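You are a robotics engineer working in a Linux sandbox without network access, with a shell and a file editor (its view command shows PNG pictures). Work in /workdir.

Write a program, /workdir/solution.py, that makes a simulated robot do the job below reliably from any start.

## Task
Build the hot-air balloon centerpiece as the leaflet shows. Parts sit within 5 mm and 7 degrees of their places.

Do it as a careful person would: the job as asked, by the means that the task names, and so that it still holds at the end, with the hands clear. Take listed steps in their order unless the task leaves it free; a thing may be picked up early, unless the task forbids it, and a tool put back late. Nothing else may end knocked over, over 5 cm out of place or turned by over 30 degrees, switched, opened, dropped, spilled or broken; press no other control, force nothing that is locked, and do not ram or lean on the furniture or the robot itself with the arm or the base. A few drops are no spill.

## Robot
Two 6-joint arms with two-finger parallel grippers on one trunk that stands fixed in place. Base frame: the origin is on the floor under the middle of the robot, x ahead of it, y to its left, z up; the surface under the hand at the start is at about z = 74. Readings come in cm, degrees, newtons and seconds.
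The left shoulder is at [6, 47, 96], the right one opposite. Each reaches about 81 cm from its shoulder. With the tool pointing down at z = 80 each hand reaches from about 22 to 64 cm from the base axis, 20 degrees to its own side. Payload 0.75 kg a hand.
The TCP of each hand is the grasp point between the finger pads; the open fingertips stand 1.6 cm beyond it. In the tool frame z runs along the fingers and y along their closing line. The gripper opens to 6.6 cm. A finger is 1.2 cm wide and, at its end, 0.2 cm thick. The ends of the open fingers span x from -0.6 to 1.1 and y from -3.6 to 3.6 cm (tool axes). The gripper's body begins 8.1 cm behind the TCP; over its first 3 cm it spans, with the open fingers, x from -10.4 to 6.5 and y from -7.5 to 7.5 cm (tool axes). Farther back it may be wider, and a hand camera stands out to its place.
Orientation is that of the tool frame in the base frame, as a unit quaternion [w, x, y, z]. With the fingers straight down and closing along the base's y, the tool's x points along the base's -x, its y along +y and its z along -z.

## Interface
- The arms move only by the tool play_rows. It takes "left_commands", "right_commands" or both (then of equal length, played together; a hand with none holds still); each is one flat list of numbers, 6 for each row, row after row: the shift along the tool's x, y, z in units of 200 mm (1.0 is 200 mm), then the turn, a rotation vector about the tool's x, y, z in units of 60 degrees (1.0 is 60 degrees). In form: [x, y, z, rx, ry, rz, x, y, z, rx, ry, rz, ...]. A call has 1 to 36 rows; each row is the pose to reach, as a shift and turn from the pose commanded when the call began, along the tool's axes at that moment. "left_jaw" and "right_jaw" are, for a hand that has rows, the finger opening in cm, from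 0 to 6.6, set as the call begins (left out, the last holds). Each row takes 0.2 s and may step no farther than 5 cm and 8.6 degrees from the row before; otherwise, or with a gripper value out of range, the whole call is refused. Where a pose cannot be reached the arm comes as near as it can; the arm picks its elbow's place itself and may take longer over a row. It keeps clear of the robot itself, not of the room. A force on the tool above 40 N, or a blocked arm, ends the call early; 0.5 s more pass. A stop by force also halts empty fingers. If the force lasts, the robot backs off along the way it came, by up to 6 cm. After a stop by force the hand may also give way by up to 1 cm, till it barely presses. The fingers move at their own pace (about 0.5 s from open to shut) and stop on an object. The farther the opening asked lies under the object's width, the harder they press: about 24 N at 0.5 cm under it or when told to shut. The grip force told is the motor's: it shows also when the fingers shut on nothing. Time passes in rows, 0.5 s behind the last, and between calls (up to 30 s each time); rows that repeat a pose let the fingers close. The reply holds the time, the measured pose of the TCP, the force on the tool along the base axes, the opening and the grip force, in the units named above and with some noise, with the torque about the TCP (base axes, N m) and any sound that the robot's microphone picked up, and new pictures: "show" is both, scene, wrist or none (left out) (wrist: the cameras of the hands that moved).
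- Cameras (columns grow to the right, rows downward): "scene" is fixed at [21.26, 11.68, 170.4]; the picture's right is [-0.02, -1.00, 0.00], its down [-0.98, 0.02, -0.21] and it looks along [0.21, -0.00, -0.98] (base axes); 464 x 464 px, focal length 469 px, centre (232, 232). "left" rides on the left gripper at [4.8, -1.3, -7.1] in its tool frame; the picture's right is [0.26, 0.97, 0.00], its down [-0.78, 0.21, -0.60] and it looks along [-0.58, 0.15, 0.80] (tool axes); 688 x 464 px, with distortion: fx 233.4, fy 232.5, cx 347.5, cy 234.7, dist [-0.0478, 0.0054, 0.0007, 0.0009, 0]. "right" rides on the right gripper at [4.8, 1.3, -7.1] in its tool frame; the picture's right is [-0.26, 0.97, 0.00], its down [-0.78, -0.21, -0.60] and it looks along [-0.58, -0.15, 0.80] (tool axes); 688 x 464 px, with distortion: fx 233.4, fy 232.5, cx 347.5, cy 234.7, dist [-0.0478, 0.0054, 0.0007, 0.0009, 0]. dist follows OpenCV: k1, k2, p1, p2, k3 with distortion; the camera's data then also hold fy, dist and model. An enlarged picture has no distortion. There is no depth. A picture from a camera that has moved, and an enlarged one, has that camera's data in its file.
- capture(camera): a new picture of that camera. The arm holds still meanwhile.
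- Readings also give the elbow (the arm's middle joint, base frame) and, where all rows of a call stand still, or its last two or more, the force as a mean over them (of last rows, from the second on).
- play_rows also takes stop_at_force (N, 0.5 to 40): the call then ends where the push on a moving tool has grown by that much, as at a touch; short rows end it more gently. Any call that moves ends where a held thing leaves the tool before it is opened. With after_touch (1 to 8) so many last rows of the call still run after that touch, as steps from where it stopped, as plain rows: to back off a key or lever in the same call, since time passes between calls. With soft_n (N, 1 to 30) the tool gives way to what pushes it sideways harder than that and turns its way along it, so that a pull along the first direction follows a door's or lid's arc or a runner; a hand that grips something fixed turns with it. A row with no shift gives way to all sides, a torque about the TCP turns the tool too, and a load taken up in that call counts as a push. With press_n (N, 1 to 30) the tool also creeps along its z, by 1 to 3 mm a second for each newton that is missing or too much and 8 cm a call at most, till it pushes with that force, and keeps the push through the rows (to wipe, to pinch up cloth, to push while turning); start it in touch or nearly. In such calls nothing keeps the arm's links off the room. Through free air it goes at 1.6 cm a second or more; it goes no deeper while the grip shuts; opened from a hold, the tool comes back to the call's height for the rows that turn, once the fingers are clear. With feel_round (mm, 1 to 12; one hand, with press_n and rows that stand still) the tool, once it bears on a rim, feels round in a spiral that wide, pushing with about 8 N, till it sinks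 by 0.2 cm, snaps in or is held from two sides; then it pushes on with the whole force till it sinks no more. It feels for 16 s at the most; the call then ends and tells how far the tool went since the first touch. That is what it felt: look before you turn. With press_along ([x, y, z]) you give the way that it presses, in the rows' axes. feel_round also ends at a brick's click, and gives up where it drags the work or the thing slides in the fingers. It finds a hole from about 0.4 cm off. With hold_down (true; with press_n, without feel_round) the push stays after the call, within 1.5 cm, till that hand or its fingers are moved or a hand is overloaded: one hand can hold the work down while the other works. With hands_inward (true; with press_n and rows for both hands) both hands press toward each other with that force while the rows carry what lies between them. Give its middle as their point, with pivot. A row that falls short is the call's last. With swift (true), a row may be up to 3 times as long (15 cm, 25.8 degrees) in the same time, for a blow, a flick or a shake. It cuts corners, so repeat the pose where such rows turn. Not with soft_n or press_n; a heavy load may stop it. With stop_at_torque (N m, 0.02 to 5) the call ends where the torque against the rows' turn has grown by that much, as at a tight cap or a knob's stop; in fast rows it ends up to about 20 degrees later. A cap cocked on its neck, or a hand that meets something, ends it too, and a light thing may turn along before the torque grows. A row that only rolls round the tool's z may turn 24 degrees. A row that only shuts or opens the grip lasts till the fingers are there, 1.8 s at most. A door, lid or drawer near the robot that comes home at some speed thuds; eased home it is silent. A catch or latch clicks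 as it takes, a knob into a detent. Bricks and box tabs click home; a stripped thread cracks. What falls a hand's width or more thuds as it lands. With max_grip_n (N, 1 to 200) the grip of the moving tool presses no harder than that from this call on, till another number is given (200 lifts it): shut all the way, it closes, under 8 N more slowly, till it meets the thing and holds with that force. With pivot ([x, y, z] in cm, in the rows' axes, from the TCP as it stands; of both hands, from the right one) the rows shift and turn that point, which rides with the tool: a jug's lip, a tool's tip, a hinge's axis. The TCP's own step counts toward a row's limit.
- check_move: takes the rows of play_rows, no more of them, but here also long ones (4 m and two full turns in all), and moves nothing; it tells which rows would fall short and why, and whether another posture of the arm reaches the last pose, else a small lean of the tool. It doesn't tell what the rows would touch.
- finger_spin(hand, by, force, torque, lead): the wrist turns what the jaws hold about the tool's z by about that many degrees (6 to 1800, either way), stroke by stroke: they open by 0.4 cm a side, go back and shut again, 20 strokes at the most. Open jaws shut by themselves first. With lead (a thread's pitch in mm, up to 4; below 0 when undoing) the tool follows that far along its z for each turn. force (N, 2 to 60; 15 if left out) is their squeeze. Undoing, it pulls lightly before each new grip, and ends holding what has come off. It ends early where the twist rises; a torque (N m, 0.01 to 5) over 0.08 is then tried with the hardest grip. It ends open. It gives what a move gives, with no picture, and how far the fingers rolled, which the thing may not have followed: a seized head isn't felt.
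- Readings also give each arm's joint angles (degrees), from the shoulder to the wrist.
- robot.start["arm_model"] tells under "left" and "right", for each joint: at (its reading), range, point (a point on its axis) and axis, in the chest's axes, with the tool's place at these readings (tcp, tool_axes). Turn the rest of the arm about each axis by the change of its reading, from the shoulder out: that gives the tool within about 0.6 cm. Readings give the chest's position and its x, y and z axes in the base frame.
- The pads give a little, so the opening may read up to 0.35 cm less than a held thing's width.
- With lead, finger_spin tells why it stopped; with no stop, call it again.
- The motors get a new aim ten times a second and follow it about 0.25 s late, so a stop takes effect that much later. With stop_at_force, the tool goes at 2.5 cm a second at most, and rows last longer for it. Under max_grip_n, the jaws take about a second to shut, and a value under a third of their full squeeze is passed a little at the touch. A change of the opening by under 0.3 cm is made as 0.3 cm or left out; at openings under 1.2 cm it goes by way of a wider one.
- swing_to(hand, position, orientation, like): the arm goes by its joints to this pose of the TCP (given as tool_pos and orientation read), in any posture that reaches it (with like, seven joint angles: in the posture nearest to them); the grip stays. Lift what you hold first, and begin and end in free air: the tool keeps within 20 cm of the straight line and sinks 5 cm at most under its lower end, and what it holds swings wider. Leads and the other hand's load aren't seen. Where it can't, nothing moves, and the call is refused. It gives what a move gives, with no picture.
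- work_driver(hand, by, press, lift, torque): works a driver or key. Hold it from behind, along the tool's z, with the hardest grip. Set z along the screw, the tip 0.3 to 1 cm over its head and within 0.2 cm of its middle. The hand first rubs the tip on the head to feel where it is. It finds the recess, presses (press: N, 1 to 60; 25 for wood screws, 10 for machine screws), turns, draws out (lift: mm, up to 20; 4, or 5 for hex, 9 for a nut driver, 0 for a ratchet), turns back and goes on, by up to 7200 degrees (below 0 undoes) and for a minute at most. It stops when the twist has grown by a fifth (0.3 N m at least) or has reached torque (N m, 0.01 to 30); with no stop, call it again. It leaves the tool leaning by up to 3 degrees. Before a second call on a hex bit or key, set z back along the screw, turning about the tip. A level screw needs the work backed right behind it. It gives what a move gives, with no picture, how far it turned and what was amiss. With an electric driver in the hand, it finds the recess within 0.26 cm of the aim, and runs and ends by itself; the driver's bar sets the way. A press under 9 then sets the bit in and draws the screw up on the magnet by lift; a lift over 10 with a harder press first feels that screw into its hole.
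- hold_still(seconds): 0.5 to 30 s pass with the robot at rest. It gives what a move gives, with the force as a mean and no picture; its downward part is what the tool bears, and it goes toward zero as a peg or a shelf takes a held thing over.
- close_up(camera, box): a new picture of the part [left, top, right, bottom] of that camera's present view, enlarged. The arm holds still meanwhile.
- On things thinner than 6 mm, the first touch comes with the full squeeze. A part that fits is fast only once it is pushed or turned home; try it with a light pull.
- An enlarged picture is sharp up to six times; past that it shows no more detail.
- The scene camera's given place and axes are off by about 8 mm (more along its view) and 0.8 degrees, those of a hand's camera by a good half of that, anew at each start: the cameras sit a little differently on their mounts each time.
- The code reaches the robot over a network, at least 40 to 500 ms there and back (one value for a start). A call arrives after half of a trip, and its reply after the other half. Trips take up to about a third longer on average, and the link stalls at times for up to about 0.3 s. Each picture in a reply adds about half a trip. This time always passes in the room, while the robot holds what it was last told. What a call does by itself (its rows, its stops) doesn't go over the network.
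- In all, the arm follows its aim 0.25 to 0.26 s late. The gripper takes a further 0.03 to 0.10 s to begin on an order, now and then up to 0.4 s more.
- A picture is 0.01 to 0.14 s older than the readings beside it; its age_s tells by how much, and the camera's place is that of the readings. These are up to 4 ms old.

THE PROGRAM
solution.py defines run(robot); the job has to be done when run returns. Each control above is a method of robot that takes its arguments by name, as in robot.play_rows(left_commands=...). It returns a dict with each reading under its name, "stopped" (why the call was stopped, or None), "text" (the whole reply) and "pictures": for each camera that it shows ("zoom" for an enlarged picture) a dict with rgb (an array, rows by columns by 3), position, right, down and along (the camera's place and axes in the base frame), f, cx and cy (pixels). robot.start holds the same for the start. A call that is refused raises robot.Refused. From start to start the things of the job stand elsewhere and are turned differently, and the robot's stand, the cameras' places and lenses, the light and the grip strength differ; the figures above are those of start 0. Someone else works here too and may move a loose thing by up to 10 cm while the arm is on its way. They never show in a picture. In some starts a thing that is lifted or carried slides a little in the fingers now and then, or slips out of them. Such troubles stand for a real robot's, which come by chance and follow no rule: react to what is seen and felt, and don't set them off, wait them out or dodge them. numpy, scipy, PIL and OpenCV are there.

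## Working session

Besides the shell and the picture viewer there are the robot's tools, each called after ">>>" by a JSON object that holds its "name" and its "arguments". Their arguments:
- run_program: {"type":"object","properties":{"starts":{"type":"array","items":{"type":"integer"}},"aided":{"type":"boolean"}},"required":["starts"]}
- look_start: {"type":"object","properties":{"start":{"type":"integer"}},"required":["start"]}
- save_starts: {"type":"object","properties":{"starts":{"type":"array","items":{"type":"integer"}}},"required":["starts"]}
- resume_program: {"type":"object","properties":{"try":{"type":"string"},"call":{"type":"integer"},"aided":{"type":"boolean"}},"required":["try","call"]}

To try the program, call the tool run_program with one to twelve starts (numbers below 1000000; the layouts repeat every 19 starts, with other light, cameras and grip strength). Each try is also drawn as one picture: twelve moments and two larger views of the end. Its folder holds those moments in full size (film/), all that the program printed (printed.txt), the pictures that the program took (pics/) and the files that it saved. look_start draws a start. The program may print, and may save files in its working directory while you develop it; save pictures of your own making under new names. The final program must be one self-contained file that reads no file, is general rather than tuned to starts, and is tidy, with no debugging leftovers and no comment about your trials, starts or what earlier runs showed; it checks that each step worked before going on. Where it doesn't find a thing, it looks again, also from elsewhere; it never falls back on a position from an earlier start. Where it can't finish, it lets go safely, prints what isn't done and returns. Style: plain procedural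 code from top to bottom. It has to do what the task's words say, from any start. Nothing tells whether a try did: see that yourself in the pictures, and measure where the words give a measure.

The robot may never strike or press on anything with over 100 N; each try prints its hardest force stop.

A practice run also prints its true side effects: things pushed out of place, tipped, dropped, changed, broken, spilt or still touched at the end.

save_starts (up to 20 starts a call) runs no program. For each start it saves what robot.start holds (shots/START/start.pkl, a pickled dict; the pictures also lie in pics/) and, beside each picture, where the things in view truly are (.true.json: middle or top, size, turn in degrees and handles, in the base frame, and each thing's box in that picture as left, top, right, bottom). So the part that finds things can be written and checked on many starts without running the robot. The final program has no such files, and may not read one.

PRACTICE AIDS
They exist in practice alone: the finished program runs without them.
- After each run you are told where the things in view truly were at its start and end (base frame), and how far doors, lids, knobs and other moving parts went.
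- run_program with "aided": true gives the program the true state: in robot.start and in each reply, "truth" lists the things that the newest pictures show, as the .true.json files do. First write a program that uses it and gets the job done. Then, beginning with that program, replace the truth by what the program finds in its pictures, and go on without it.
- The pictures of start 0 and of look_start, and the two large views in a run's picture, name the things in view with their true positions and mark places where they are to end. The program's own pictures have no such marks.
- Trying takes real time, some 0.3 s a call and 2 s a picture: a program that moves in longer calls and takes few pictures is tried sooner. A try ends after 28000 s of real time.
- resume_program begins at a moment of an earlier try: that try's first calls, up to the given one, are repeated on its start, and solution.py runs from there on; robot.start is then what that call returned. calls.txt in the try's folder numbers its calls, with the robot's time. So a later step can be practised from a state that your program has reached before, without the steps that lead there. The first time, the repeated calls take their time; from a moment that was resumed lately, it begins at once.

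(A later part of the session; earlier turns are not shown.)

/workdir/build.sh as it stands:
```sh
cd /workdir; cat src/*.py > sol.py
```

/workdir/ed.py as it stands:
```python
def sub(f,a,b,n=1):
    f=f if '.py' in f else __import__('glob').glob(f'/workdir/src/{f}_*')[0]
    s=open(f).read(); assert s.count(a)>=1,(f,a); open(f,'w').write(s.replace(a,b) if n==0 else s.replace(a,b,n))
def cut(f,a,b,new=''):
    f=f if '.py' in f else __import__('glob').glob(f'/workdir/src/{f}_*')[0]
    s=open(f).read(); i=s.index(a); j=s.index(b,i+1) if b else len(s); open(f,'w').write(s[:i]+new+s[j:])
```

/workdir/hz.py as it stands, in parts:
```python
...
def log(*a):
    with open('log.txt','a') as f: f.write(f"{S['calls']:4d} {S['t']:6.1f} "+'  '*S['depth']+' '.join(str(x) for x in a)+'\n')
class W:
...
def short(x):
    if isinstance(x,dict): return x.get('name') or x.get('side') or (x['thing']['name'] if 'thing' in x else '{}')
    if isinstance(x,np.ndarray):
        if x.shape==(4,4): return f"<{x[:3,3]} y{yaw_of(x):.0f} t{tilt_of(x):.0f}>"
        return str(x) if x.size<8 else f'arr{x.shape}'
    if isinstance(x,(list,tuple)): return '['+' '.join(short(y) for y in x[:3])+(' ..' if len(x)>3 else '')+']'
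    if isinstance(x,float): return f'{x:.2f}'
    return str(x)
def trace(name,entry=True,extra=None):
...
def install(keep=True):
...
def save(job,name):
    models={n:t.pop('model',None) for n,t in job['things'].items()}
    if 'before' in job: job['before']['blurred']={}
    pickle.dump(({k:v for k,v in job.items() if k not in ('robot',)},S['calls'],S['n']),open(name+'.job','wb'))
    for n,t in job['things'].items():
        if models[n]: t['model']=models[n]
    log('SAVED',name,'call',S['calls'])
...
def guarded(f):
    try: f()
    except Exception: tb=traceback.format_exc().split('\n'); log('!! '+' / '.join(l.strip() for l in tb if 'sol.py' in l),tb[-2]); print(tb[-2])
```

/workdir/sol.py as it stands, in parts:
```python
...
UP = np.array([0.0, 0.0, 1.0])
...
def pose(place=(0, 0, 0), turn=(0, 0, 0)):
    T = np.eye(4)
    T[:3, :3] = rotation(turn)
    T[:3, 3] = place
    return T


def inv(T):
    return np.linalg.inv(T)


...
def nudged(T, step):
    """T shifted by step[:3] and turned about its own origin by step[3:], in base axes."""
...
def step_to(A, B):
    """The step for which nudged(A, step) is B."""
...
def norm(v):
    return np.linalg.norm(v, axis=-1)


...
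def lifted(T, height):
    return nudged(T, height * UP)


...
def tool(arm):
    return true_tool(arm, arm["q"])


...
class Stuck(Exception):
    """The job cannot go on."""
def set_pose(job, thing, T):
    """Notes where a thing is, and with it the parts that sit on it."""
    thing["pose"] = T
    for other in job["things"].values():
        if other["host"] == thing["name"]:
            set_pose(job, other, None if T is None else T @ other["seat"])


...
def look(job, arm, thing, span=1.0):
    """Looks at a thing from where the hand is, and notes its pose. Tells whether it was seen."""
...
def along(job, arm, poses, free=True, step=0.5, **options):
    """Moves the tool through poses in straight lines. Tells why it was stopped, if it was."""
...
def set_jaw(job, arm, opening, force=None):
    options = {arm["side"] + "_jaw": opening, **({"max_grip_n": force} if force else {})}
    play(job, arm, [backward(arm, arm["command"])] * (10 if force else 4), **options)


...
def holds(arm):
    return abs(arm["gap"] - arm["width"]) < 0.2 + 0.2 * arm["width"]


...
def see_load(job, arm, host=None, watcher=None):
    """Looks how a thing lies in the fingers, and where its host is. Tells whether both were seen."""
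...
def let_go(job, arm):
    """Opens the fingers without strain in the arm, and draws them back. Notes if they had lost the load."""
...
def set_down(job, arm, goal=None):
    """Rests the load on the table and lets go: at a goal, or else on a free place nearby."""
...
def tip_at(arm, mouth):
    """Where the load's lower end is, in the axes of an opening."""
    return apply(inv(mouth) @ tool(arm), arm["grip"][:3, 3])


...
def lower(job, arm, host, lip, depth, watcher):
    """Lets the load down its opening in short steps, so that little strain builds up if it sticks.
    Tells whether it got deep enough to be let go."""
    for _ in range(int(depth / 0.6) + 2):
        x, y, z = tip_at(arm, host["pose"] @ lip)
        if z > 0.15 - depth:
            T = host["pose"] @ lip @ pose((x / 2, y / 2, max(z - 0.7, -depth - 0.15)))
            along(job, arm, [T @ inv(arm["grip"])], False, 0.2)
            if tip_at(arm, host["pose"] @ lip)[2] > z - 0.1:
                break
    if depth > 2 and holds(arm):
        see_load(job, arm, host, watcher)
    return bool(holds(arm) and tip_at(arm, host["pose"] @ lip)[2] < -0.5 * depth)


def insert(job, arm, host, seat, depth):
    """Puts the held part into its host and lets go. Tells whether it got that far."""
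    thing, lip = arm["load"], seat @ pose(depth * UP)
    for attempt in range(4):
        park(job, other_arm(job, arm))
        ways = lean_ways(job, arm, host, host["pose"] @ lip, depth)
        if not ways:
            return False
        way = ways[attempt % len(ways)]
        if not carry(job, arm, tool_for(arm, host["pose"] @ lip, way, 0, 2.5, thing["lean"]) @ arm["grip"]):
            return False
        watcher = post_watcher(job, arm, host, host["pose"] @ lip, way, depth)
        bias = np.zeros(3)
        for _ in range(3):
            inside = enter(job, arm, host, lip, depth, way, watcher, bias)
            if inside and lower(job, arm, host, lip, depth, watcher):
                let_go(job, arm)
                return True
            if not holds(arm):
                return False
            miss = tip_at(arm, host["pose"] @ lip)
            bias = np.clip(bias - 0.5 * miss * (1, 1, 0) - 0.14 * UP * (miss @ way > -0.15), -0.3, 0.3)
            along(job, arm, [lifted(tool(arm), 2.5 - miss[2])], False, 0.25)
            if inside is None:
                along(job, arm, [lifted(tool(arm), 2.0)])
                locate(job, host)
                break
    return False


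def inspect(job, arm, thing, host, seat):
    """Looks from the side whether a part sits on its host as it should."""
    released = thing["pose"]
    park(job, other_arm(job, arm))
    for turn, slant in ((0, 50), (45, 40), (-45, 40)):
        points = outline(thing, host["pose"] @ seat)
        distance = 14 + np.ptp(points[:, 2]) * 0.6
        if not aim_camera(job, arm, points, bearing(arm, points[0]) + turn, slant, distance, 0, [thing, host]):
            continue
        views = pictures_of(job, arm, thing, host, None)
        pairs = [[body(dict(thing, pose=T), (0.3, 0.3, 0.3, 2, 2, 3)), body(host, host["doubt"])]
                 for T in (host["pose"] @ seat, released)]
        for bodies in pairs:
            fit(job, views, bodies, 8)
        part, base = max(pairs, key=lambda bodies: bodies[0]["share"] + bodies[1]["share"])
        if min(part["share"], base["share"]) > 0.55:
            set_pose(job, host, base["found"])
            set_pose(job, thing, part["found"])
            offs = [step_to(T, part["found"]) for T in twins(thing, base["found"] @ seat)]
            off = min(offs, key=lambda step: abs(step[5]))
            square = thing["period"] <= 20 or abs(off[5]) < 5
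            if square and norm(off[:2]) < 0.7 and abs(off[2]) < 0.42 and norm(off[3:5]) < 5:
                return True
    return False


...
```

```bash
cd /workdir; python3 - <<'E'
from ed import *
sub('85','''    Tells whether it got deep enough to be let go."""''','''    Tells whether it got deep enough to be let go; a part that sticks there drops home once it is free."""''')
sub('85','''[2] < -0.5 * depth)
''','''[2] < -min(0.5 * depth, 0.75))


def withdraw(job, arm, host, lip, watcher):
    """Lifts the load clear of an opening. A wedged part takes its host along; then both are set back.
    Tells whether they came apart."""
    before, stood, height = tool(arm), host["pose"], tip_at(arm, host["pose"] @ lip)[2]
    along(job, arm, [lifted(before, 2.5 - height)], False, 0.25)
    if height > -0.1 or not holds(arm):
        return True
    if see_load(job, arm, host, watcher) and norm(step_to(stood, host["pose"])[:3]) < 1:
        return True
    set_pose(job, host, stood)
    along(job, arm, [before], False, 0.25)
    return False
''')
cut('85','''            if inside and lower(''','''            if inside is None:''','''            deep = inside and lower(job, arm, host, lip, depth, watcher)
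            miss = tip_at(arm, host["pose"] @ lip)
            if deep or holds(arm) and not withdraw(job, arm, host, lip, watcher):
                let_go(job, arm)
                return True
            if not holds(arm):
                return False
            bias = np.clip(bias - 0.5 * miss * (1, 1, 0) - 0.14 * UP * (miss @ way > -0.15), -0.3, 0.3)
''')
sub('85','''        if min(part["share"], base["share"]) > 0.55:
''','''        if base["share"] < 0.55:
            look(job, arm, host, 3.0)
        elif part["share"] > 0.55:
''')
E
sh build.sh; sed -n '/^def insert/,/^def squared/p' sol.py
cat > tmp/drops3.py <<'E'
import sys; sys.path.insert(0,'/workdir')
from hz import *
def run(robot):
    install(); robot=W(robot)
    for n in ('withdraw','drag','carry_aside'): trace(n)
    seed=int(abs(sum(robot.start['left_tool_pos'])*1000+sum(robot.start['right_tool_pos'])*777+robot.start['pictures']['scene']['position'][0]*1e4))+SALT
    rng=np.random.default_rng(seed); st=sol.Stuck.__init__
    def init(s,*a): log('!! STUCK',*a); st(s,*a)
    sol.Stuck.__init__=init
    todo=set(PLANS[seed%len(PLANS)]); wedge=set(WEDGE); log('!! PLAN',*todo)
    armed=[0]; fo=sol.follow; ca=sol.carry
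    def carry(job,arm,T):
        if arm['load']['name'] in todo: armed[0]=2
        return ca(job,arm,T)
    def follow(job,arm,path,*a,**k):
        if armed[0]!=2 or not arm['load']: return fo(job,arm,path,*a,**k)
        armed[0]=0; todo.discard(arm['load']['name']); f=rng.uniform(0.1,0.85); n=max(1,int(len(path)*f)); fo(job,arm,path[:n])
        w=np.r_[rng.normal(size=2)*5,0]; Tt=nudged(tool(arm),np.r_[0,0,0.5,w]); sol.along(job,arm,[Tt])
        log('!! DROP',arm['load']['name'],f'{f:.2f}',short(tool(arm)@arm['grip']))
        fo(job,arm,path[n:n+4] or path[-1:],**{arm['side']+'_jaw':6.6}); sol.set_jaw(job,arm,0,20)
        return 'dropped'
    sol.carry=carry; sol.follow=follow
    lo=sol.lower
    def lower(job,arm,host,lip,depth,watcher):
        name=arm['load']['name']
        if name not in wedge: return lo(job,arm,host,lip,depth,watcher)
        wedge.discard(name); a=rng.uniform(0,6.3); M=host['pose']@lip; w=np.array([np.cos(a),np.sin(a),0])
        d=min(depth-0.2,rng.uniform(0.8,1.7))
        sol.along(job,arm,[M@pose((0,0,-d))@inv(arm['grip']),M@pose(turn=w*8)@pose((0,0,-d))@inv(arm['grip'])],False,0.2)
        sol.see_load(job,arm,host,watcher); log('!! WEDGE',name,f'{d:.1f}')
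        return False
    sol.lower=lower
    j=sol.join; pr=sol.prepare; k=[0]
    def prepare(job): pr(job); save(job,'s0')
    def join(job,*a):
        try: j(job,*a); log('!! OK',a[0])
        except Stuck as e:
            print(a[0],e)
            if a[0]!='board': save(job,'stuck'); raise
            for arm in job['arms'].values():
                if arm['load']: sol.set_down(job,arm)
            if job['things']['board']['pose'] is None: job['things']['board']['pose']=pose((60,40,74))
        k[0]+=1; save(job,f's{k[0]}')
    sol.prepare=prepare; sol.join=join
    guarded(lambda: sol.run(robot))
SALT=1
PLANS=[('board',)]
WEDGE=('straw 1','straw 3','star')
E
cp tmp/drops3.py solution.py; python3 -c "import solution"; du -sh runs; df -h /workdir | tail -1
```

```text
def insert(job, arm, host, seat, depth):
    """Puts the held part into its host and lets go. Tells whether it got that far."""
    thing, lip = arm["load"], seat @ pose(depth * UP)
    for attempt in range(4):
        park(job, other_arm(job, arm))
        ways = lean_ways(job, arm, host, host["pose"] @ lip, depth)
        if not ways:
            return False
        way = ways[attempt % len(ways)]
        if not carry(job, arm, tool_for(arm, host["pose"] @ lip, way, 0, 2.5, thing["lean"]) @ arm["grip"]):
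            return False
        watcher = post_watcher(job, arm, host, host["pose"] @ lip, way, depth)
        bias = np.zeros(3)
        for _ in range(3):
            inside = enter(job, arm, host, lip, depth, way, watcher, bias)
            deep = inside and lower(job, arm, host, lip, depth, watcher)
            miss = tip_at(arm, host["pose"] @ lip)
            if deep or holds(arm) and not withdraw(job, arm, host, lip, watcher):
                let_go(job, arm)
                return True
            if not holds(arm):
                return False
            bias = np.clip(bias - 0.5 * miss * (1, 1, 0) - 0.14 * UP * (miss @ way > -0.15), -0.3, 0.3)
            if inside is None:
                along(job, arm, [lifted(tool(arm), 2.0)])
                locate(job, host)
                break
    return False


def inspect(job, arm, thing, host, seat):
    """Looks from the side whether a part sits on its host as it should."""
    released = thing["pose"]
    park(job, other_arm(job, arm))
    for turn, slant in ((0, 50), (45, 40), (-45, 40)):
        points = outline(thing, host["pose"] @ seat)
        distance = 14 + np.ptp(points[:, 2]) * 0.6
        if not aim_camera(job, arm, points, bearing(arm, points[0]) + turn, slant, distance, 0, [thing, host]):
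            continue
        views = pictures_of(job, arm, thing, host, None)
        pairs = [[body(dict(thing, pose=T), (0.3, 0.3, 0.3, 2, 2, 3)), body(host, host["doubt"])]
                 for T in (host["pose"] @ seat, released)]
        for bodies in pairs:
            fit(job, views, bodies, 8)
        part, base = max(pairs, key=lambda bodies: bodies[0]["share"] + bodies[1]["share"])
        if base["share"] < 0.55:
            look(job, arm, host, 3.0)
        elif part["share"] > 0.55:
            set_pose(job, host, base["found"])
            set_pose(job, thing, part["found"])
            offs = [step_to(T, part["found"]) for T in twins(thing, base["found"] @ seat)]
            off = min(offs, key=lambda step: abs(step[5]))
            square = thing["period"] <= 20 or abs(off[5]) < 5
            if square and norm(off[:2]) < 0.7 and abs(off[2]) < 0.42 and norm(off[3:5]) < 5:
                return True
    return False


def squared(job, host, seat):
14G	runs
/dev/vda        252G   15G   67G  19% /
```

>>> {"name": "run_program", "arguments": {"starts": [74,75,76,77,78,79,80,81,82,83,84,85], "aided": true}}

```text
start 74: the program ran to its end; ended at 2444 s after 753 calls; force stops 0; side effects: none; picture: runs/033_start74/film.png
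truly, at the start (base frame, cm): wooden balloon basket middle [50.3, 4.2, 76.0], turned -45.0 degrees; yellow mint cup middle [48.5, 16.0, 75.7], turned 67.0 degrees; wide blue straw middle [43.9, 31.6, 79.4], turned -90.0 degrees; wide blue straw middle [49.1, 31.6, 79.4], turned -90.0 degrees; wide blue straw middle [43.9, 26.4, 79.4], turned -90.0 degrees; wide blue straw middle [49.1, 26.4, 79.4], turned -90.0 degrees; white balloon collar middle [33.3, -0.5, 74.9], turned 16.0 degrees; striped paper balloon middle [53.0, -12.5, 81.3], turned -90.0 degrees; gold star topper middle [57.5, 24.8, 77.4], turned -90.0 degrees; small chalkboard middle [57.5, 18.2, 77.9], turned -90.0 degrees; leaflet middle [74.7, 13.8, 87.3], turned -77.0 degrees; pink cart wheel middle [34.5, -44.3, 79.1], turned -90.0 degrees
truly, at the end (base frame, cm): wooden balloon basket middle [33.3, 1.3, 76.0], turned -31.0 degrees; yellow mint cup middle [34.3, 3.0, 77.9], turned 50.0 degrees; wide blue straw middle [33.3, 6.7, 79.8], turned -126.0 degrees; wide blue straw middle [38.1, 3.8, 79.8], turned -127.0 degrees; wide blue straw middle [30.4, 2.0, 79.8], turned -116.0 degrees; wide blue straw middle [35.2, -1.0, 79.8], turned -145.0 degrees; white balloon collar middle [34.2, 2.9, 84.6], turned -31.0 degrees; striped paper balloon middle [34.2, 2.9, 90.9], turned -92.0 degrees; gold star topper middle [34.2, 2.8, 98.7], turned -32.0 degrees; small chalkboard middle [50.5, 22.2, 75.6], turned -180.0 degrees; pink cart wheel middle [34.5, -54.7, 79.1], turned -90.0 degrees; pink cart wheel middle [34.5, -44.3, 79.1], turned -90.0 degrees; white scalloped rail middle [40.5, -49.5, 76.5], turned -90.0 degrees; white cart upright middle [53.0, -54.0, 81.7], turned -90.0 degrees; white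 scalloped rail middle [46.5, -49.5, 76.5], turned -90.0 degrees; white cart upright middle [53.0, -45.0, 81.7], turned -90.0 degrees
board I cannot find the board
I have to stop: I cannot find the board
Not in place: board

start 75: the program ran to its end; ended at 2269 s after 717 calls; force stops 0; side effects: none; picture: runs/033_start75/film.png
truly, at the start (base frame, cm): wooden balloon basket middle [51.7, 3.4, 76.0], turned 111.0 degrees; yellow mint cup middle [44.7, 16.6, 75.7], turned -17.0 degrees; wide blue straw middle [43.9, 31.6, 79.4], turned -90.0 degrees; wide blue straw middle [49.1, 31.6, 79.4], turned -90.0 degrees; wide blue straw middle [43.9, 26.4, 79.4], turned -90.0 degrees; wide blue straw middle [49.1, 26.4, 79.4], turned -90.0 degrees; white balloon collar middle [34.8, -11.9, 74.9], turned 150.0 degrees; striped paper balloon middle [53.0, -12.5, 81.3], turned -90.0 degrees; gold star topper middle [57.5, 24.8, 77.4], turned -90.0 degrees; small chalkboard middle [57.5, 18.2, 77.9], turned -90.0 degrees; pink cart wheel middle [34.5, -44.3, 79.1], turned -90.0 degrees
truly, at the end (base frame, cm): wooden balloon basket middle [31.5, 4.1, 76.0], turned -38.0 degrees; yellow mint cup middle [32.7, 5.6, 77.9], turned -62.0 degrees; wide blue straw middle [32.1, 9.5, 79.8], turned -131.0 degrees; wide blue straw middle [36.6, 6.1, 79.8], turned -124.0 degrees; wide blue straw middle [28.7, 5.1, 79.8], turned -122.0 degrees; wide blue straw middle [33.1, 1.7, 79.8], turned 125.0 degrees; white balloon collar middle [32.6, 5.6, 84.6], turned 52.0 degrees; striped paper balloon middle [32.7, 5.6, 90.9], turned -37.0 degrees; gold star topper middle [32.7, 5.6, 98.7], turned -37.0 degrees; small chalkboard middle [67.6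, -5.8, 76.6], turned -53.0 degrees; pink cart wheel middle [34.5, -54.7, 79.1], turned -90.0 degrees; pink cart wheel middle [34.5, -44.3, 79.1], turned -90.0 degrees; white scalloped rail middle [40.5, -49.5, 76.5], turned -90.0 degrees; white cart upright middle [53.0, -54.0, 81.7], turned -90.0 degrees; white cart upright middle [53.0, -45.0, 81.7], turned -90.0 degrees; white scalloped rail middle [46.5, -49.5, 76.5], turned -90.0 degrees
board I cannot find the board
I have to stop: I cannot find the board
Not in place: board

start 76: the program ran to its end; ended at 1544 s after 569 calls; force stops 0; side effects: none; picture: runs/033_start76/film.png
truly, at the start (base frame, cm): wooden balloon basket middle [34.8, 10.7, 76.0], turned 6.0 degrees; yellow mint cup middle [33.8, 30.9, 75.7], turned 61.0 degrees; wide blue straw middle [43.9, 31.6, 79.4], turned -90.0 degrees; wide blue straw middle [49.1, 31.6, 79.4], turned -90.0 degrees; wide blue straw middle [43.9, 26.4, 79.4], turned -90.0 degrees; wide blue straw middle [49.1, 26.4, 79.4], turned -90.0 degrees; white balloon collar middle [48.8, 0.2, 74.9], turned 168.0 degrees; striped paper balloon middle [53.0, -12.5, 81.3], turned -90.0 degrees; gold star topper middle [57.5, 24.8, 77.4], turned -90.0 degrees; small chalkboard middle [57.5, 18.2, 77.9], turned -90.0 degrees
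truly, at the end (base frame, cm): wooden balloon basket middle [33.6, -0.4, 76.0], turned -27.0 degrees; yellow mint cup middle [34.3, 1.3, 77.9], turned 52.0 degrees; wide blue straw middle [33.2, 5.0, 79.8], turned -123.0 degrees; wide blue straw middle [38.2, 2.5, 79.8], turned -121.0 degrees; wide blue straw middle [30.6, 0.1, 79.8], turned -141.0 degrees; wide blue straw middle [35.6, -2.5, 79.8], turned -117.0 degrees; white balloon collar middle [34.4, 1.2, 84.6], turned 153.0 degrees; striped paper balloon middle [34.5, 1.2, 90.9], turned -87.0 degrees; gold star topper middle [34.5, 1.2, 98.7], turned -27.0 degrees; small chalkboard middle [31.5, -4.5, 77.7], turned 153.0 degrees; white cart upright middle [53.0, -45.0, 81.7], turned -90.0 degrees; white scalloped rail middle [46.5, -49.5, 76.5], turned -90.0 degrees
The centerpiece is built.

start 77: the program ran to its end; ended at 1404 s after 414 calls; force stops 0; side effects: none; picture: runs/033_start77/film.png
truly, at the start (base frame, cm): wooden balloon basket middle [51.8, -1.3, 76.0], turned 145.0 degrees; yellow mint cup middle [37.8, -8.0, 75.7], turned -119.0 degrees; wide blue straw middle [38.9, 26.6, 79.4], turned -90.0 degrees; wide blue straw middle [44.1, 26.6, 79.4], turned -90.0 degrees; wide blue straw middle [38.9, 21.4, 79.4], turned -90.0 degrees; wide blue straw middle [44.1, 21.4, 79.4], turned -90.0 degrees; white balloon collar middle [30.7, 12.3, 74.9], turned 131.0 degrees; striped paper balloon middle [48.0, -17.5, 81.3], turned -90.0 degrees; gold star topper middle [52.5, 19.8, 77.4], turned -90.0 degrees; small chalkboard middle [52.5, 13.2, 77.9], turned -90.0 degrees; leaflet middle [71.0, -0.3, 87.3], turned -91.0 degrees
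truly, at the end (base frame, cm): wooden balloon basket middle [33.8, -1.7, 76.0], turned -5.0 degrees; yellow mint cup middle [34.0, 0.2, 77.9], turned -132.0 degrees; wide blue straw middle [38.9, 26.6, 79.4], turned -90.0 degrees; wide blue straw middle [44.1, 26.6, 79.4], turned -90.0 degrees; wide blue straw middle [38.9, 21.4, 79.4], turned -90.0 degrees; wide blue straw middle [30.7, -3.3, 78.5], turned 59.0 degrees; white balloon collar middle [29.6, 15.7, 74.9], turned 130.0 degrees; striped paper balloon middle [48.0, -17.5, 81.3], turned -90.0 degrees; gold star topper middle [52.5, 19.8, 77.4], turned -90.0 degrees; small chalkboard middle [33.4, -6.3, 77.7], turned 175.0 degrees; white cart upright middle [48.0, -50.0, 81.7], turned -90.0 degrees; pink cart wheel middle [29.5, -49.3, 79.1], turned -90.0 degrees; white cart upright middle [48.0, -59.0, 81.7], turned -90.0 degrees; pink cart wheel middle [29.5, -59.7, 79.1], turned -90.0 degrees; white scalloped rail middle [35.5, -54.5, 76.5], turned -90.0 degrees; white scalloped rail middle [41.5, -54.5, 76.5], turned -90.0 degrees
straw 1 I cannot find the straw
I have to stop: I cannot find the straw
Not in place: straw 1, straw 2, straw 3, straw 4, collar, balloon, star

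start 78: the program ran to its end; ended at 2210 s after 775 calls; force stops 0; side effects: none; picture: runs/033_start78/film.png
truly, at the start (base frame, cm): wooden balloon basket middle [32.9, 8.5, 76.0], turned 166.0 degrees; yellow mint cup middle [51.7, 30.6, 75.7], turned 6.0 degrees; wide blue straw middle [38.9, 26.6, 79.4], turned -90.0 degrees; wide blue straw middle [44.1, 26.6, 79.4], turned -90.0 degrees; wide blue straw middle [38.9, 21.4, 79.4], turned -90.0 degrees; wide blue straw middle [44.1, 21.4, 79.4], turned -90.0 degrees; white balloon collar middle [47.7, 0.2, 74.9], turned 138.0 degrees; striped paper balloon middle [48.0, -17.5, 81.3], turned -90.0 degrees; gold star topper middle [52.5, 19.8, 77.4], turned -90.0 degrees; small chalkboard middle [52.5, 13.2, 77.9], turned -90.0 degrees
truly, at the end (base frame, cm): wooden balloon basket middle [35.2, -1.7, 76.0], turned -20.0 degrees; yellow mint cup middle [35.9, 0.1, 77.9], turned 9.0 degrees; wide blue straw middle [34.2, 3.6, 79.8], turned -107.0 degrees; wide blue straw middle [39.5, 1.7, 79.8], turned -139.0 degrees; wide blue straw middle [32.2, -1.6, 79.8], turned -102.0 degrees; wide blue straw middle [37.5, -3.6, 79.8], turned -72.0 degrees; white balloon collar middle [35.9, 0.1, 84.6], turned 160.0 degrees; striped paper balloon middle [35.9, 0.1, 90.9], turned -84.0 degrees; gold star topper middle [35.9, 0.0, 98.7], turned -21.0 degrees; small chalkboard middle [33.6, -6.0, 77.7], turned 160.0 degrees
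The centerpiece is built.

start 79: the program ran to its end; ended at 2666 s after 644 calls; force stops 0; side effects: none; picture: runs/033_start79/film.png
truly, at the start (base frame, cm): wooden balloon basket middle [40.9, 12.9, 76.0], turned 53.0 degrees; yellow mint cup middle [35.3, 32.7, 75.7], turned 68.0 degrees; wide blue straw middle [43.9, 31.6, 79.4], turned -90.0 degrees; wide blue straw middle [49.1, 31.6, 79.4], turned -90.0 degrees; wide blue straw middle [43.9, 26.4, 79.4], turned -90.0 degrees; wide blue straw middle [49.1, 26.4, 79.4], turned -90.0 degrees; white balloon collar middle [40.0, -7.9, 74.9], turned -129.0 degrees; striped paper balloon middle [53.0, -12.5, 81.3], turned -90.0 degrees; gold star topper middle [57.5, 24.8, 77.4], turned -90.0 degrees; small chalkboard middle [57.5, 18.2, 77.9], turned -90.0 degrees; leaflet middle [75.7, 10.6, 87.3], turned -74.0 degrees
truly, at the end (base frame, cm): wooden balloon basket middle [32.1, 2.5, 76.0], turned -27.0 degrees; yellow mint cup middle [33.0, 4.1, 77.9], turned 27.0 degrees; wide blue straw middle [43.9, 31.6, 79.4], turned -90.0 degrees; wide blue straw middle [39.1, 0.3, 74.5], turned 161.0 degrees; wide blue straw middle [29.2, 3.0, 79.8], turned -134.0 degrees; wide blue straw middle [34.1, 0.4, 79.8], turned -132.0 degrees; white balloon collar middle [40.0, -7.9, 74.9], turned -129.0 degrees; striped paper balloon middle [53.0, -12.5, 81.3], turned -90.0 degrees; gold star topper middle [57.5, 24.8, 77.4], turned -90.0 degrees; small chalkboard middle [60.7, 7.1, 74.2], turned 19.0 degrees; pink cart wheel middle [34.5, -54.7, 79.1], turned -90.0 degrees; pink cart wheel middle [34.5, -44.3, 79.1], turned -90.0 degrees; white scalloped rail middle [40.5, -49.5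, 76.5], turned -90.0 degrees; white cart upright middle [53.0, -54.0, 81.7], turned -90.0 degrees; white cart upright middle [53.0, -45.0, 81.7], turned -90.0 degrees; white scalloped rail middle [46.5, -49.5, 76.5], turned -90.0 degrees
board I cannot pick up the board
straw 3 I cannot find the straw
I have to stop: I cannot find the straw
Not in place: board, straw 3, straw 4, collar, balloon, star

start 80: the program ran to its end; ended at 2103 s after 736 calls; force stops 0; side effects: none; picture: runs/033_start80/film.png
truly, at the start (base frame, cm): wooden balloon basket middle [35.7, 8.7, 76.0], turned 97.0 degrees; yellow mint cup middle [47.8, 0.3, 75.7], turned -152.0 degrees; wide blue straw middle [38.9, 26.6, 79.4], turned -90.0 degrees; wide blue straw middle [44.1, 26.6, 79.4], turned -90.0 degrees; wide blue straw middle [38.9, 21.4, 79.4], turned -90.0 degrees; wide blue straw middle [44.1, 21.4, 79.4], turned -90.0 degrees; white balloon collar middle [34.0, -27.5, 74.9], turned 76.0 degrees; striped paper balloon middle [48.0, -17.5, 81.3], turned -90.0 degrees; gold star topper middle [52.5, 19.8, 77.4], turned -90.0 degrees; small chalkboard middle [52.5, 13.2, 77.9], turned -90.0 degrees
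truly, at the end (base frame, cm): wooden balloon basket middle [34.2, 0.8, 76.0], turned -30.0 degrees; yellow mint cup middle [35.1, 2.4, 77.9], turned -162.0 degrees; wide blue straw middle [34.1, 6.2, 79.8], turned -118.0 degrees; wide blue straw middle [39.0, 3.4, 79.8], turned -111.0 degrees; wide blue straw middle [31.3, 1.4, 79.8], turned -118.0 degrees; wide blue straw middle [36.2, -1.4, 79.8], turned 47.0 degrees; white balloon collar middle [35.2, 2.4, 84.6], turned -120.0 degrees; striped paper balloon middle [35.2, 2.3, 90.9], turned -90.0 degrees; gold star topper middle [35.2, 2.3, 98.7], turned -30.0 degrees; small chalkboard middle [31.9, -3.3, 77.7], turned -30.0 degrees
The centerpiece is built.

start 81: the program ran to its end; ended at 1719 s after 563 calls; force stops 0; side effects: none; picture: runs/033_start81/film.png
truly, at the start (base frame, cm): wooden balloon basket middle [35.8, 3.2, 76.0], turned -99.0 degrees; yellow mint cup middle [58.8, 18.6, 75.7], turned 1.0 degrees; wide blue straw middle [38.9, 26.6, 79.4], turned -90.0 degrees; wide blue straw middle [44.1, 26.6, 79.4], turned -90.0 degrees; wide blue straw middle [38.9, 21.4, 79.4], turned -90.0 degrees; wide blue straw middle [44.1, 21.4, 79.4], turned -90.0 degrees; white balloon collar middle [35.2, -24.0, 74.9], turned -129.0 degrees; striped paper balloon middle [48.0, -17.5, 81.3], turned -90.0 degrees; gold star topper middle [52.5, 19.8, 77.4], turned -90.0 degrees; small chalkboard middle [52.5, 13.2, 77.9], turned -90.0 degrees
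truly, at the end (base frame, cm): wooden balloon basket middle [34.5, -0.3, 76.0], turned -31.0 degrees; yellow mint cup middle [35.5, 1.3, 77.9], turned -26.0 degrees; wide blue straw middle [34.5, 5.2, 79.8], turned -125.0 degrees; wide blue straw middle [39.3, 2.3, 79.8], turned -122.0 degrees; wide blue straw middle [31.6, 0.4, 79.8], turned -94.0 degrees; wide blue straw middle [36.4, -2.5, 79.8], turned -95.0 degrees; white balloon collar middle [35.5, 1.3, 84.6], turned -121.0 degrees; striped paper balloon middle [35.6, 1.3, 90.9], turned -91.0 degrees; gold star topper middle [52.6, 20.1, 77.4], turned -81.0 degrees; small chalkboard middle [55.3, 13.5, 75.6], turned -102.0 degrees; pink cart wheel middle [29.5, -49.3, 79.1], turned -90.0 degrees; white cart upright middle [48.0, -50.0, 81.7], turned -90.0 degrees; pink cart wheel middle [29.5, -59.7, 79.1], turned -90.0 degrees; white cart upright middle [48.0, -59.0, 81.7], turned -90.0 degrees; white scalloped rail middle [35.5, -54.5, 76.5], turned -90.0 degrees; white scalloped rail middle [41.5, -54.5, 76.5], turned -90.0 degrees
board I cannot find the board
star I cannot find the sign stand
I have to stop: I cannot find the sign stand
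Not in place: board, star

start 82: the program ran to its end; ended at 2693 s after 761 calls; force stops 0; side effects: balloon star on the floor; picture: runs/033_start82/film.png
truly, at the start (base frame, cm): wooden balloon basket middle [39.3, 10.9, 76.0], turned 96.0 degrees; wide blue straw middle [38.9, 36.6, 79.4], turned -90.0 degrees; wide blue straw middle [44.1, 36.6, 79.4], turned -90.0 degrees; wide blue straw middle [38.9, 31.4, 79.4], turned -90.0 degrees; wide blue straw middle [44.1, 31.4, 79.4], turned -90.0 degrees; white balloon collar middle [32.1, -6.6, 74.9], turned 143.0 degrees; striped paper balloon middle [48.0, -7.5, 81.3], turned -90.0 degrees; gold star topper middle [52.5, 29.8, 77.4], turned -90.0 degrees; small chalkboard middle [52.5, 23.2, 77.9], turned -90.0 degrees; pink cart wheel middle [29.5, -39.3, 79.1], turned -90.0 degrees; leaflet middle [69.2, 15.5, 87.3], turned -104.0 degrees
truly, at the end (base frame, cm): wooden balloon basket middle [34.5, 0.2, 76.0], turned -30.0 degrees; yellow mint cup middle [35.4, 1.9, 77.9], turned 160.0 degrees; wide blue straw middle [34.4, 5.7, 79.8], turned -124.0 degrees; wide blue straw middle [39.2, 2.9, 79.8], turned -123.0 degrees; wide blue straw middle [31.6, 0.8, 79.8], turned -146.0 degrees; wide blue straw middle [36.4, -2.0, 79.8], turned -144.0 degrees; white balloon collar middle [35.4, 1.8, 84.6], turned 60.0 degrees; striped paper balloon middle [43.8, -0.3, 79.2], turned -96.0 degrees; gold star topper middle [-5.7, 67.6, 0.3], turned -95.0 degrees; small chalkboard middle [59.0, -8.0, 74.2], turned -151.0 degrees; pink cart wheel middle [29.5, -49.7, 79.1], turned -90.0 degrees; white cart upright middle [48.0, -49.0, 81.7], turned -90.0 degrees; white scalloped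 rail middle [35.5, -44.5, 76.5], turned -90.0 degrees; white cart upright middle [48.0, -40.0, 81.7], turned -90.0 degrees; pink cart wheel middle [29.5, -39.3, 79.1], turned -90.0 degrees; white scalloped rail middle [41.5, -44.5, 76.5], turned -90.0 degrees
board no hand can take the board to its place
star I cannot find the balloon
I have to stop: I cannot find the balloon
Not in place: board, balloon, star

start 83: the program ran to its end; ended at 1492 s after 566 calls; force stops 0; side effects: none; picture: runs/033_start83/film.png
truly, at the start (base frame, cm): wooden balloon basket middle [47.2, 22.8, 76.0], turned 180.0 degrees; yellow mint cup middle [49.8, 5.6, 75.7], turned 157.0 degrees; wide blue straw middle [43.9, 36.6, 79.4], turned -90.0 degrees; wide blue straw middle [49.1, 36.6, 79.4], turned -90.0 degrees; wide blue straw middle [43.9, 31.4, 79.4], turned -90.0 degrees; wide blue straw middle [49.1, 31.4, 79.4], turned -90.0 degrees; white balloon collar middle [38.6, -6.3, 74.9], turned 114.0 degrees; striped paper balloon middle [53.0, -7.5, 81.3], turned -90.0 degrees; gold star topper middle [57.5, 29.8, 77.4], turned -90.0 degrees; small chalkboard middle [57.5, 23.2, 77.9], turned -90.0 degrees; pink cart wheel middle [34.5, -39.3, 79.1], turned -90.0 degrees
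truly, at the end (base frame, cm): wooden balloon basket middle [35.2, 3.3, 76.0], turned -27.0 degrees; yellow mint cup middle [36.0, 4.9, 77.9], turned 148.0 degrees; wide blue straw middle [34.8, 8.7, 79.8], turned -96.0 degrees; wide blue straw middle [39.8, 6.2, 79.8], turned 144.0 degrees; wide blue straw middle [32.3, 3.8, 79.8], turned -139.0 degrees; wide blue straw middle [37.3, 1.2, 79.8], turned -124.0 degrees; white balloon collar middle [36.0, 5.0, 84.6], turned 153.0 degrees; striped paper balloon middle [36.0, 5.0, 90.9], turned -89.0 degrees; gold star topper middle [36.0, 5.0, 98.7], turned -28.0 degrees; small chalkboard middle [33.0, -0.8, 77.7], turned 153.0 degrees; white cart upright middle [53.0, -40.0, 81.7], turned -90.0 degrees
The centerpiece is built.

start 84: the program ran to its end; ended at 1794 s after 604 calls; force stops 0; side effects: none; picture: runs/033_start84/film.png
truly, at the start (base frame, cm): wooden balloon basket middle [46.5, 12.2, 76.0], turned 22.0 degrees; yellow mint cup middle [41.4, -1.4, 75.7], turned -83.0 degrees; wide blue straw middle [43.9, 31.6, 79.4], turned -90.0 degrees; wide blue straw middle [49.1, 31.6, 79.4], turned -90.0 degrees; wide blue straw middle [43.9, 26.4, 79.4], turned -90.0 degrees; wide blue straw middle [49.1, 26.4, 79.4], turned -90.0 degrees; white balloon collar middle [38.0, -12.7, 74.9], turned -45.0 degrees; striped paper balloon middle [53.0, -12.5, 81.3], turned -90.0 degrees; gold star topper middle [57.5, 24.8, 77.4], turned -90.0 degrees; small chalkboard middle [57.5, 18.2, 77.9], turned -90.0 degrees
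truly, at the end (base frame, cm): wooden balloon basket middle [33.4, 1.0, 76.0], turned -26.0 degrees; yellow mint cup middle [34.3, 2.6, 77.9], turned -87.0 degrees; wide blue straw middle [33.0, 6.4, 79.8], turned -123.0 degrees; wide blue straw middle [38.0, 3.9, 79.8], turned -128.0 degrees; wide blue straw middle [30.5, 1.4, 79.8], turned -139.0 degrees; wide blue straw middle [35.5, -1.1, 79.8], turned -121.0 degrees; white balloon collar middle [34.3, 2.7, 84.6], turned -26.0 degrees; striped paper balloon middle [47.6, 12.5, 78.5], turned 101.0 degrees; gold star topper middle [49.9, -4.5, 76.3], turned 156.0 degrees; small chalkboard middle [31.3, -3.2, 77.7], turned -27.0 degrees; pink cart wheel middle [34.5, -54.7, 79.1], turned -90.0 degrees; pink cart wheel middle [34.5, -44.3, 79.1], turned -90.0 degrees; white scalloped rail middle [40.5, -49.5, 76.5], turned -90.0 degrees; white cart upright middle [53.0, -54.0, 81.7], turned -90.0 degrees; white scalloped rail middle [46.5, -49.5, 76.5], turned -90.0 degrees; white cart upright middle [53.0, -45.0, 81.7], turned -90.0 degrees
star I cannot see the star well
I have to stop: I cannot see the star well
Not in place: star

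start 85: the program ran to its end; ended at 2181 s after 653 calls; force stops 0; side effects: balloon star is still touched; picture: runs/033_start85/film.png
truly, at the start (base frame, cm): wooden balloon basket middle [37.5, 4.6, 76.0], turned -97.0 degrees; yellow mint cup middle [48.7, -6.9, 75.7], turned 138.0 degrees; wide blue straw middle [38.9, 26.6, 79.4], turned -90.0 degrees; wide blue straw middle [44.1, 26.6, 79.4], turned -90.0 degrees; wide blue straw middle [38.9, 21.4, 79.4], turned -90.0 degrees; wide blue straw middle [44.1, 21.4, 79.4], turned -90.0 degrees; white balloon collar middle [34.0, -19.9, 74.9], turned -80.0 degrees; striped paper balloon middle [48.0, -17.5, 81.3], turned -90.0 degrees; gold star topper middle [52.5, 19.8, 77.4], turned -90.0 degrees; small chalkboard middle [52.5, 13.2, 77.9], turned -90.0 degrees; leaflet middle [73.5, 12.0, 87.3], turned -93.0 degrees
truly, at the end (base frame, cm): wooden balloon basket middle [33.5, -0.2, 76.0], turned -30.0 degrees; yellow mint cup middle [34.5, 1.3, 77.9], turned -169.0 degrees; wide blue straw middle [33.4, 5.2, 79.8], turned -126.0 degrees; wide blue straw middle [38.3, 2.4, 79.8], turned 81.0 degrees; wide blue straw middle [30.6, 0.4, 79.8], turned -97.0 degrees; wide blue straw middle [35.4, -2.4, 79.8], turned -95.0 degrees; white balloon collar middle [34.4, 1.4, 84.6], turned -120.0 degrees; striped paper balloon middle [25.9, 4.1, 79.1], turned -106.0 degrees; gold star topper middle [16.3, 8.3, 83.6], turned 62.0 degrees; small chalkboard middle [49.8, -6.6, 74.2], turned 154.0 degrees; pink cart wheel middle [29.5, -49.3, 79.1], turned -90.0 degrees; white cart upright middle [48.0, -50.0, 81.7], turned -90.0 degrees; pink cart wheel middle [29.5, -59.7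, 79.1], turned -90.0 degrees; white cart upright middle [48.0, -59.0, 81.7], turned -90.0 degrees; white scalloped rail middle [35.5, -54.5, 76.5], turned -90.0 degrees; white scalloped rail middle [41.5, -54.5, 76.5], turned -90.0 degrees
board no hand can take the board to its place
star I cannot find the star
I have to stop: I cannot find the star
Not in place: board, star
```

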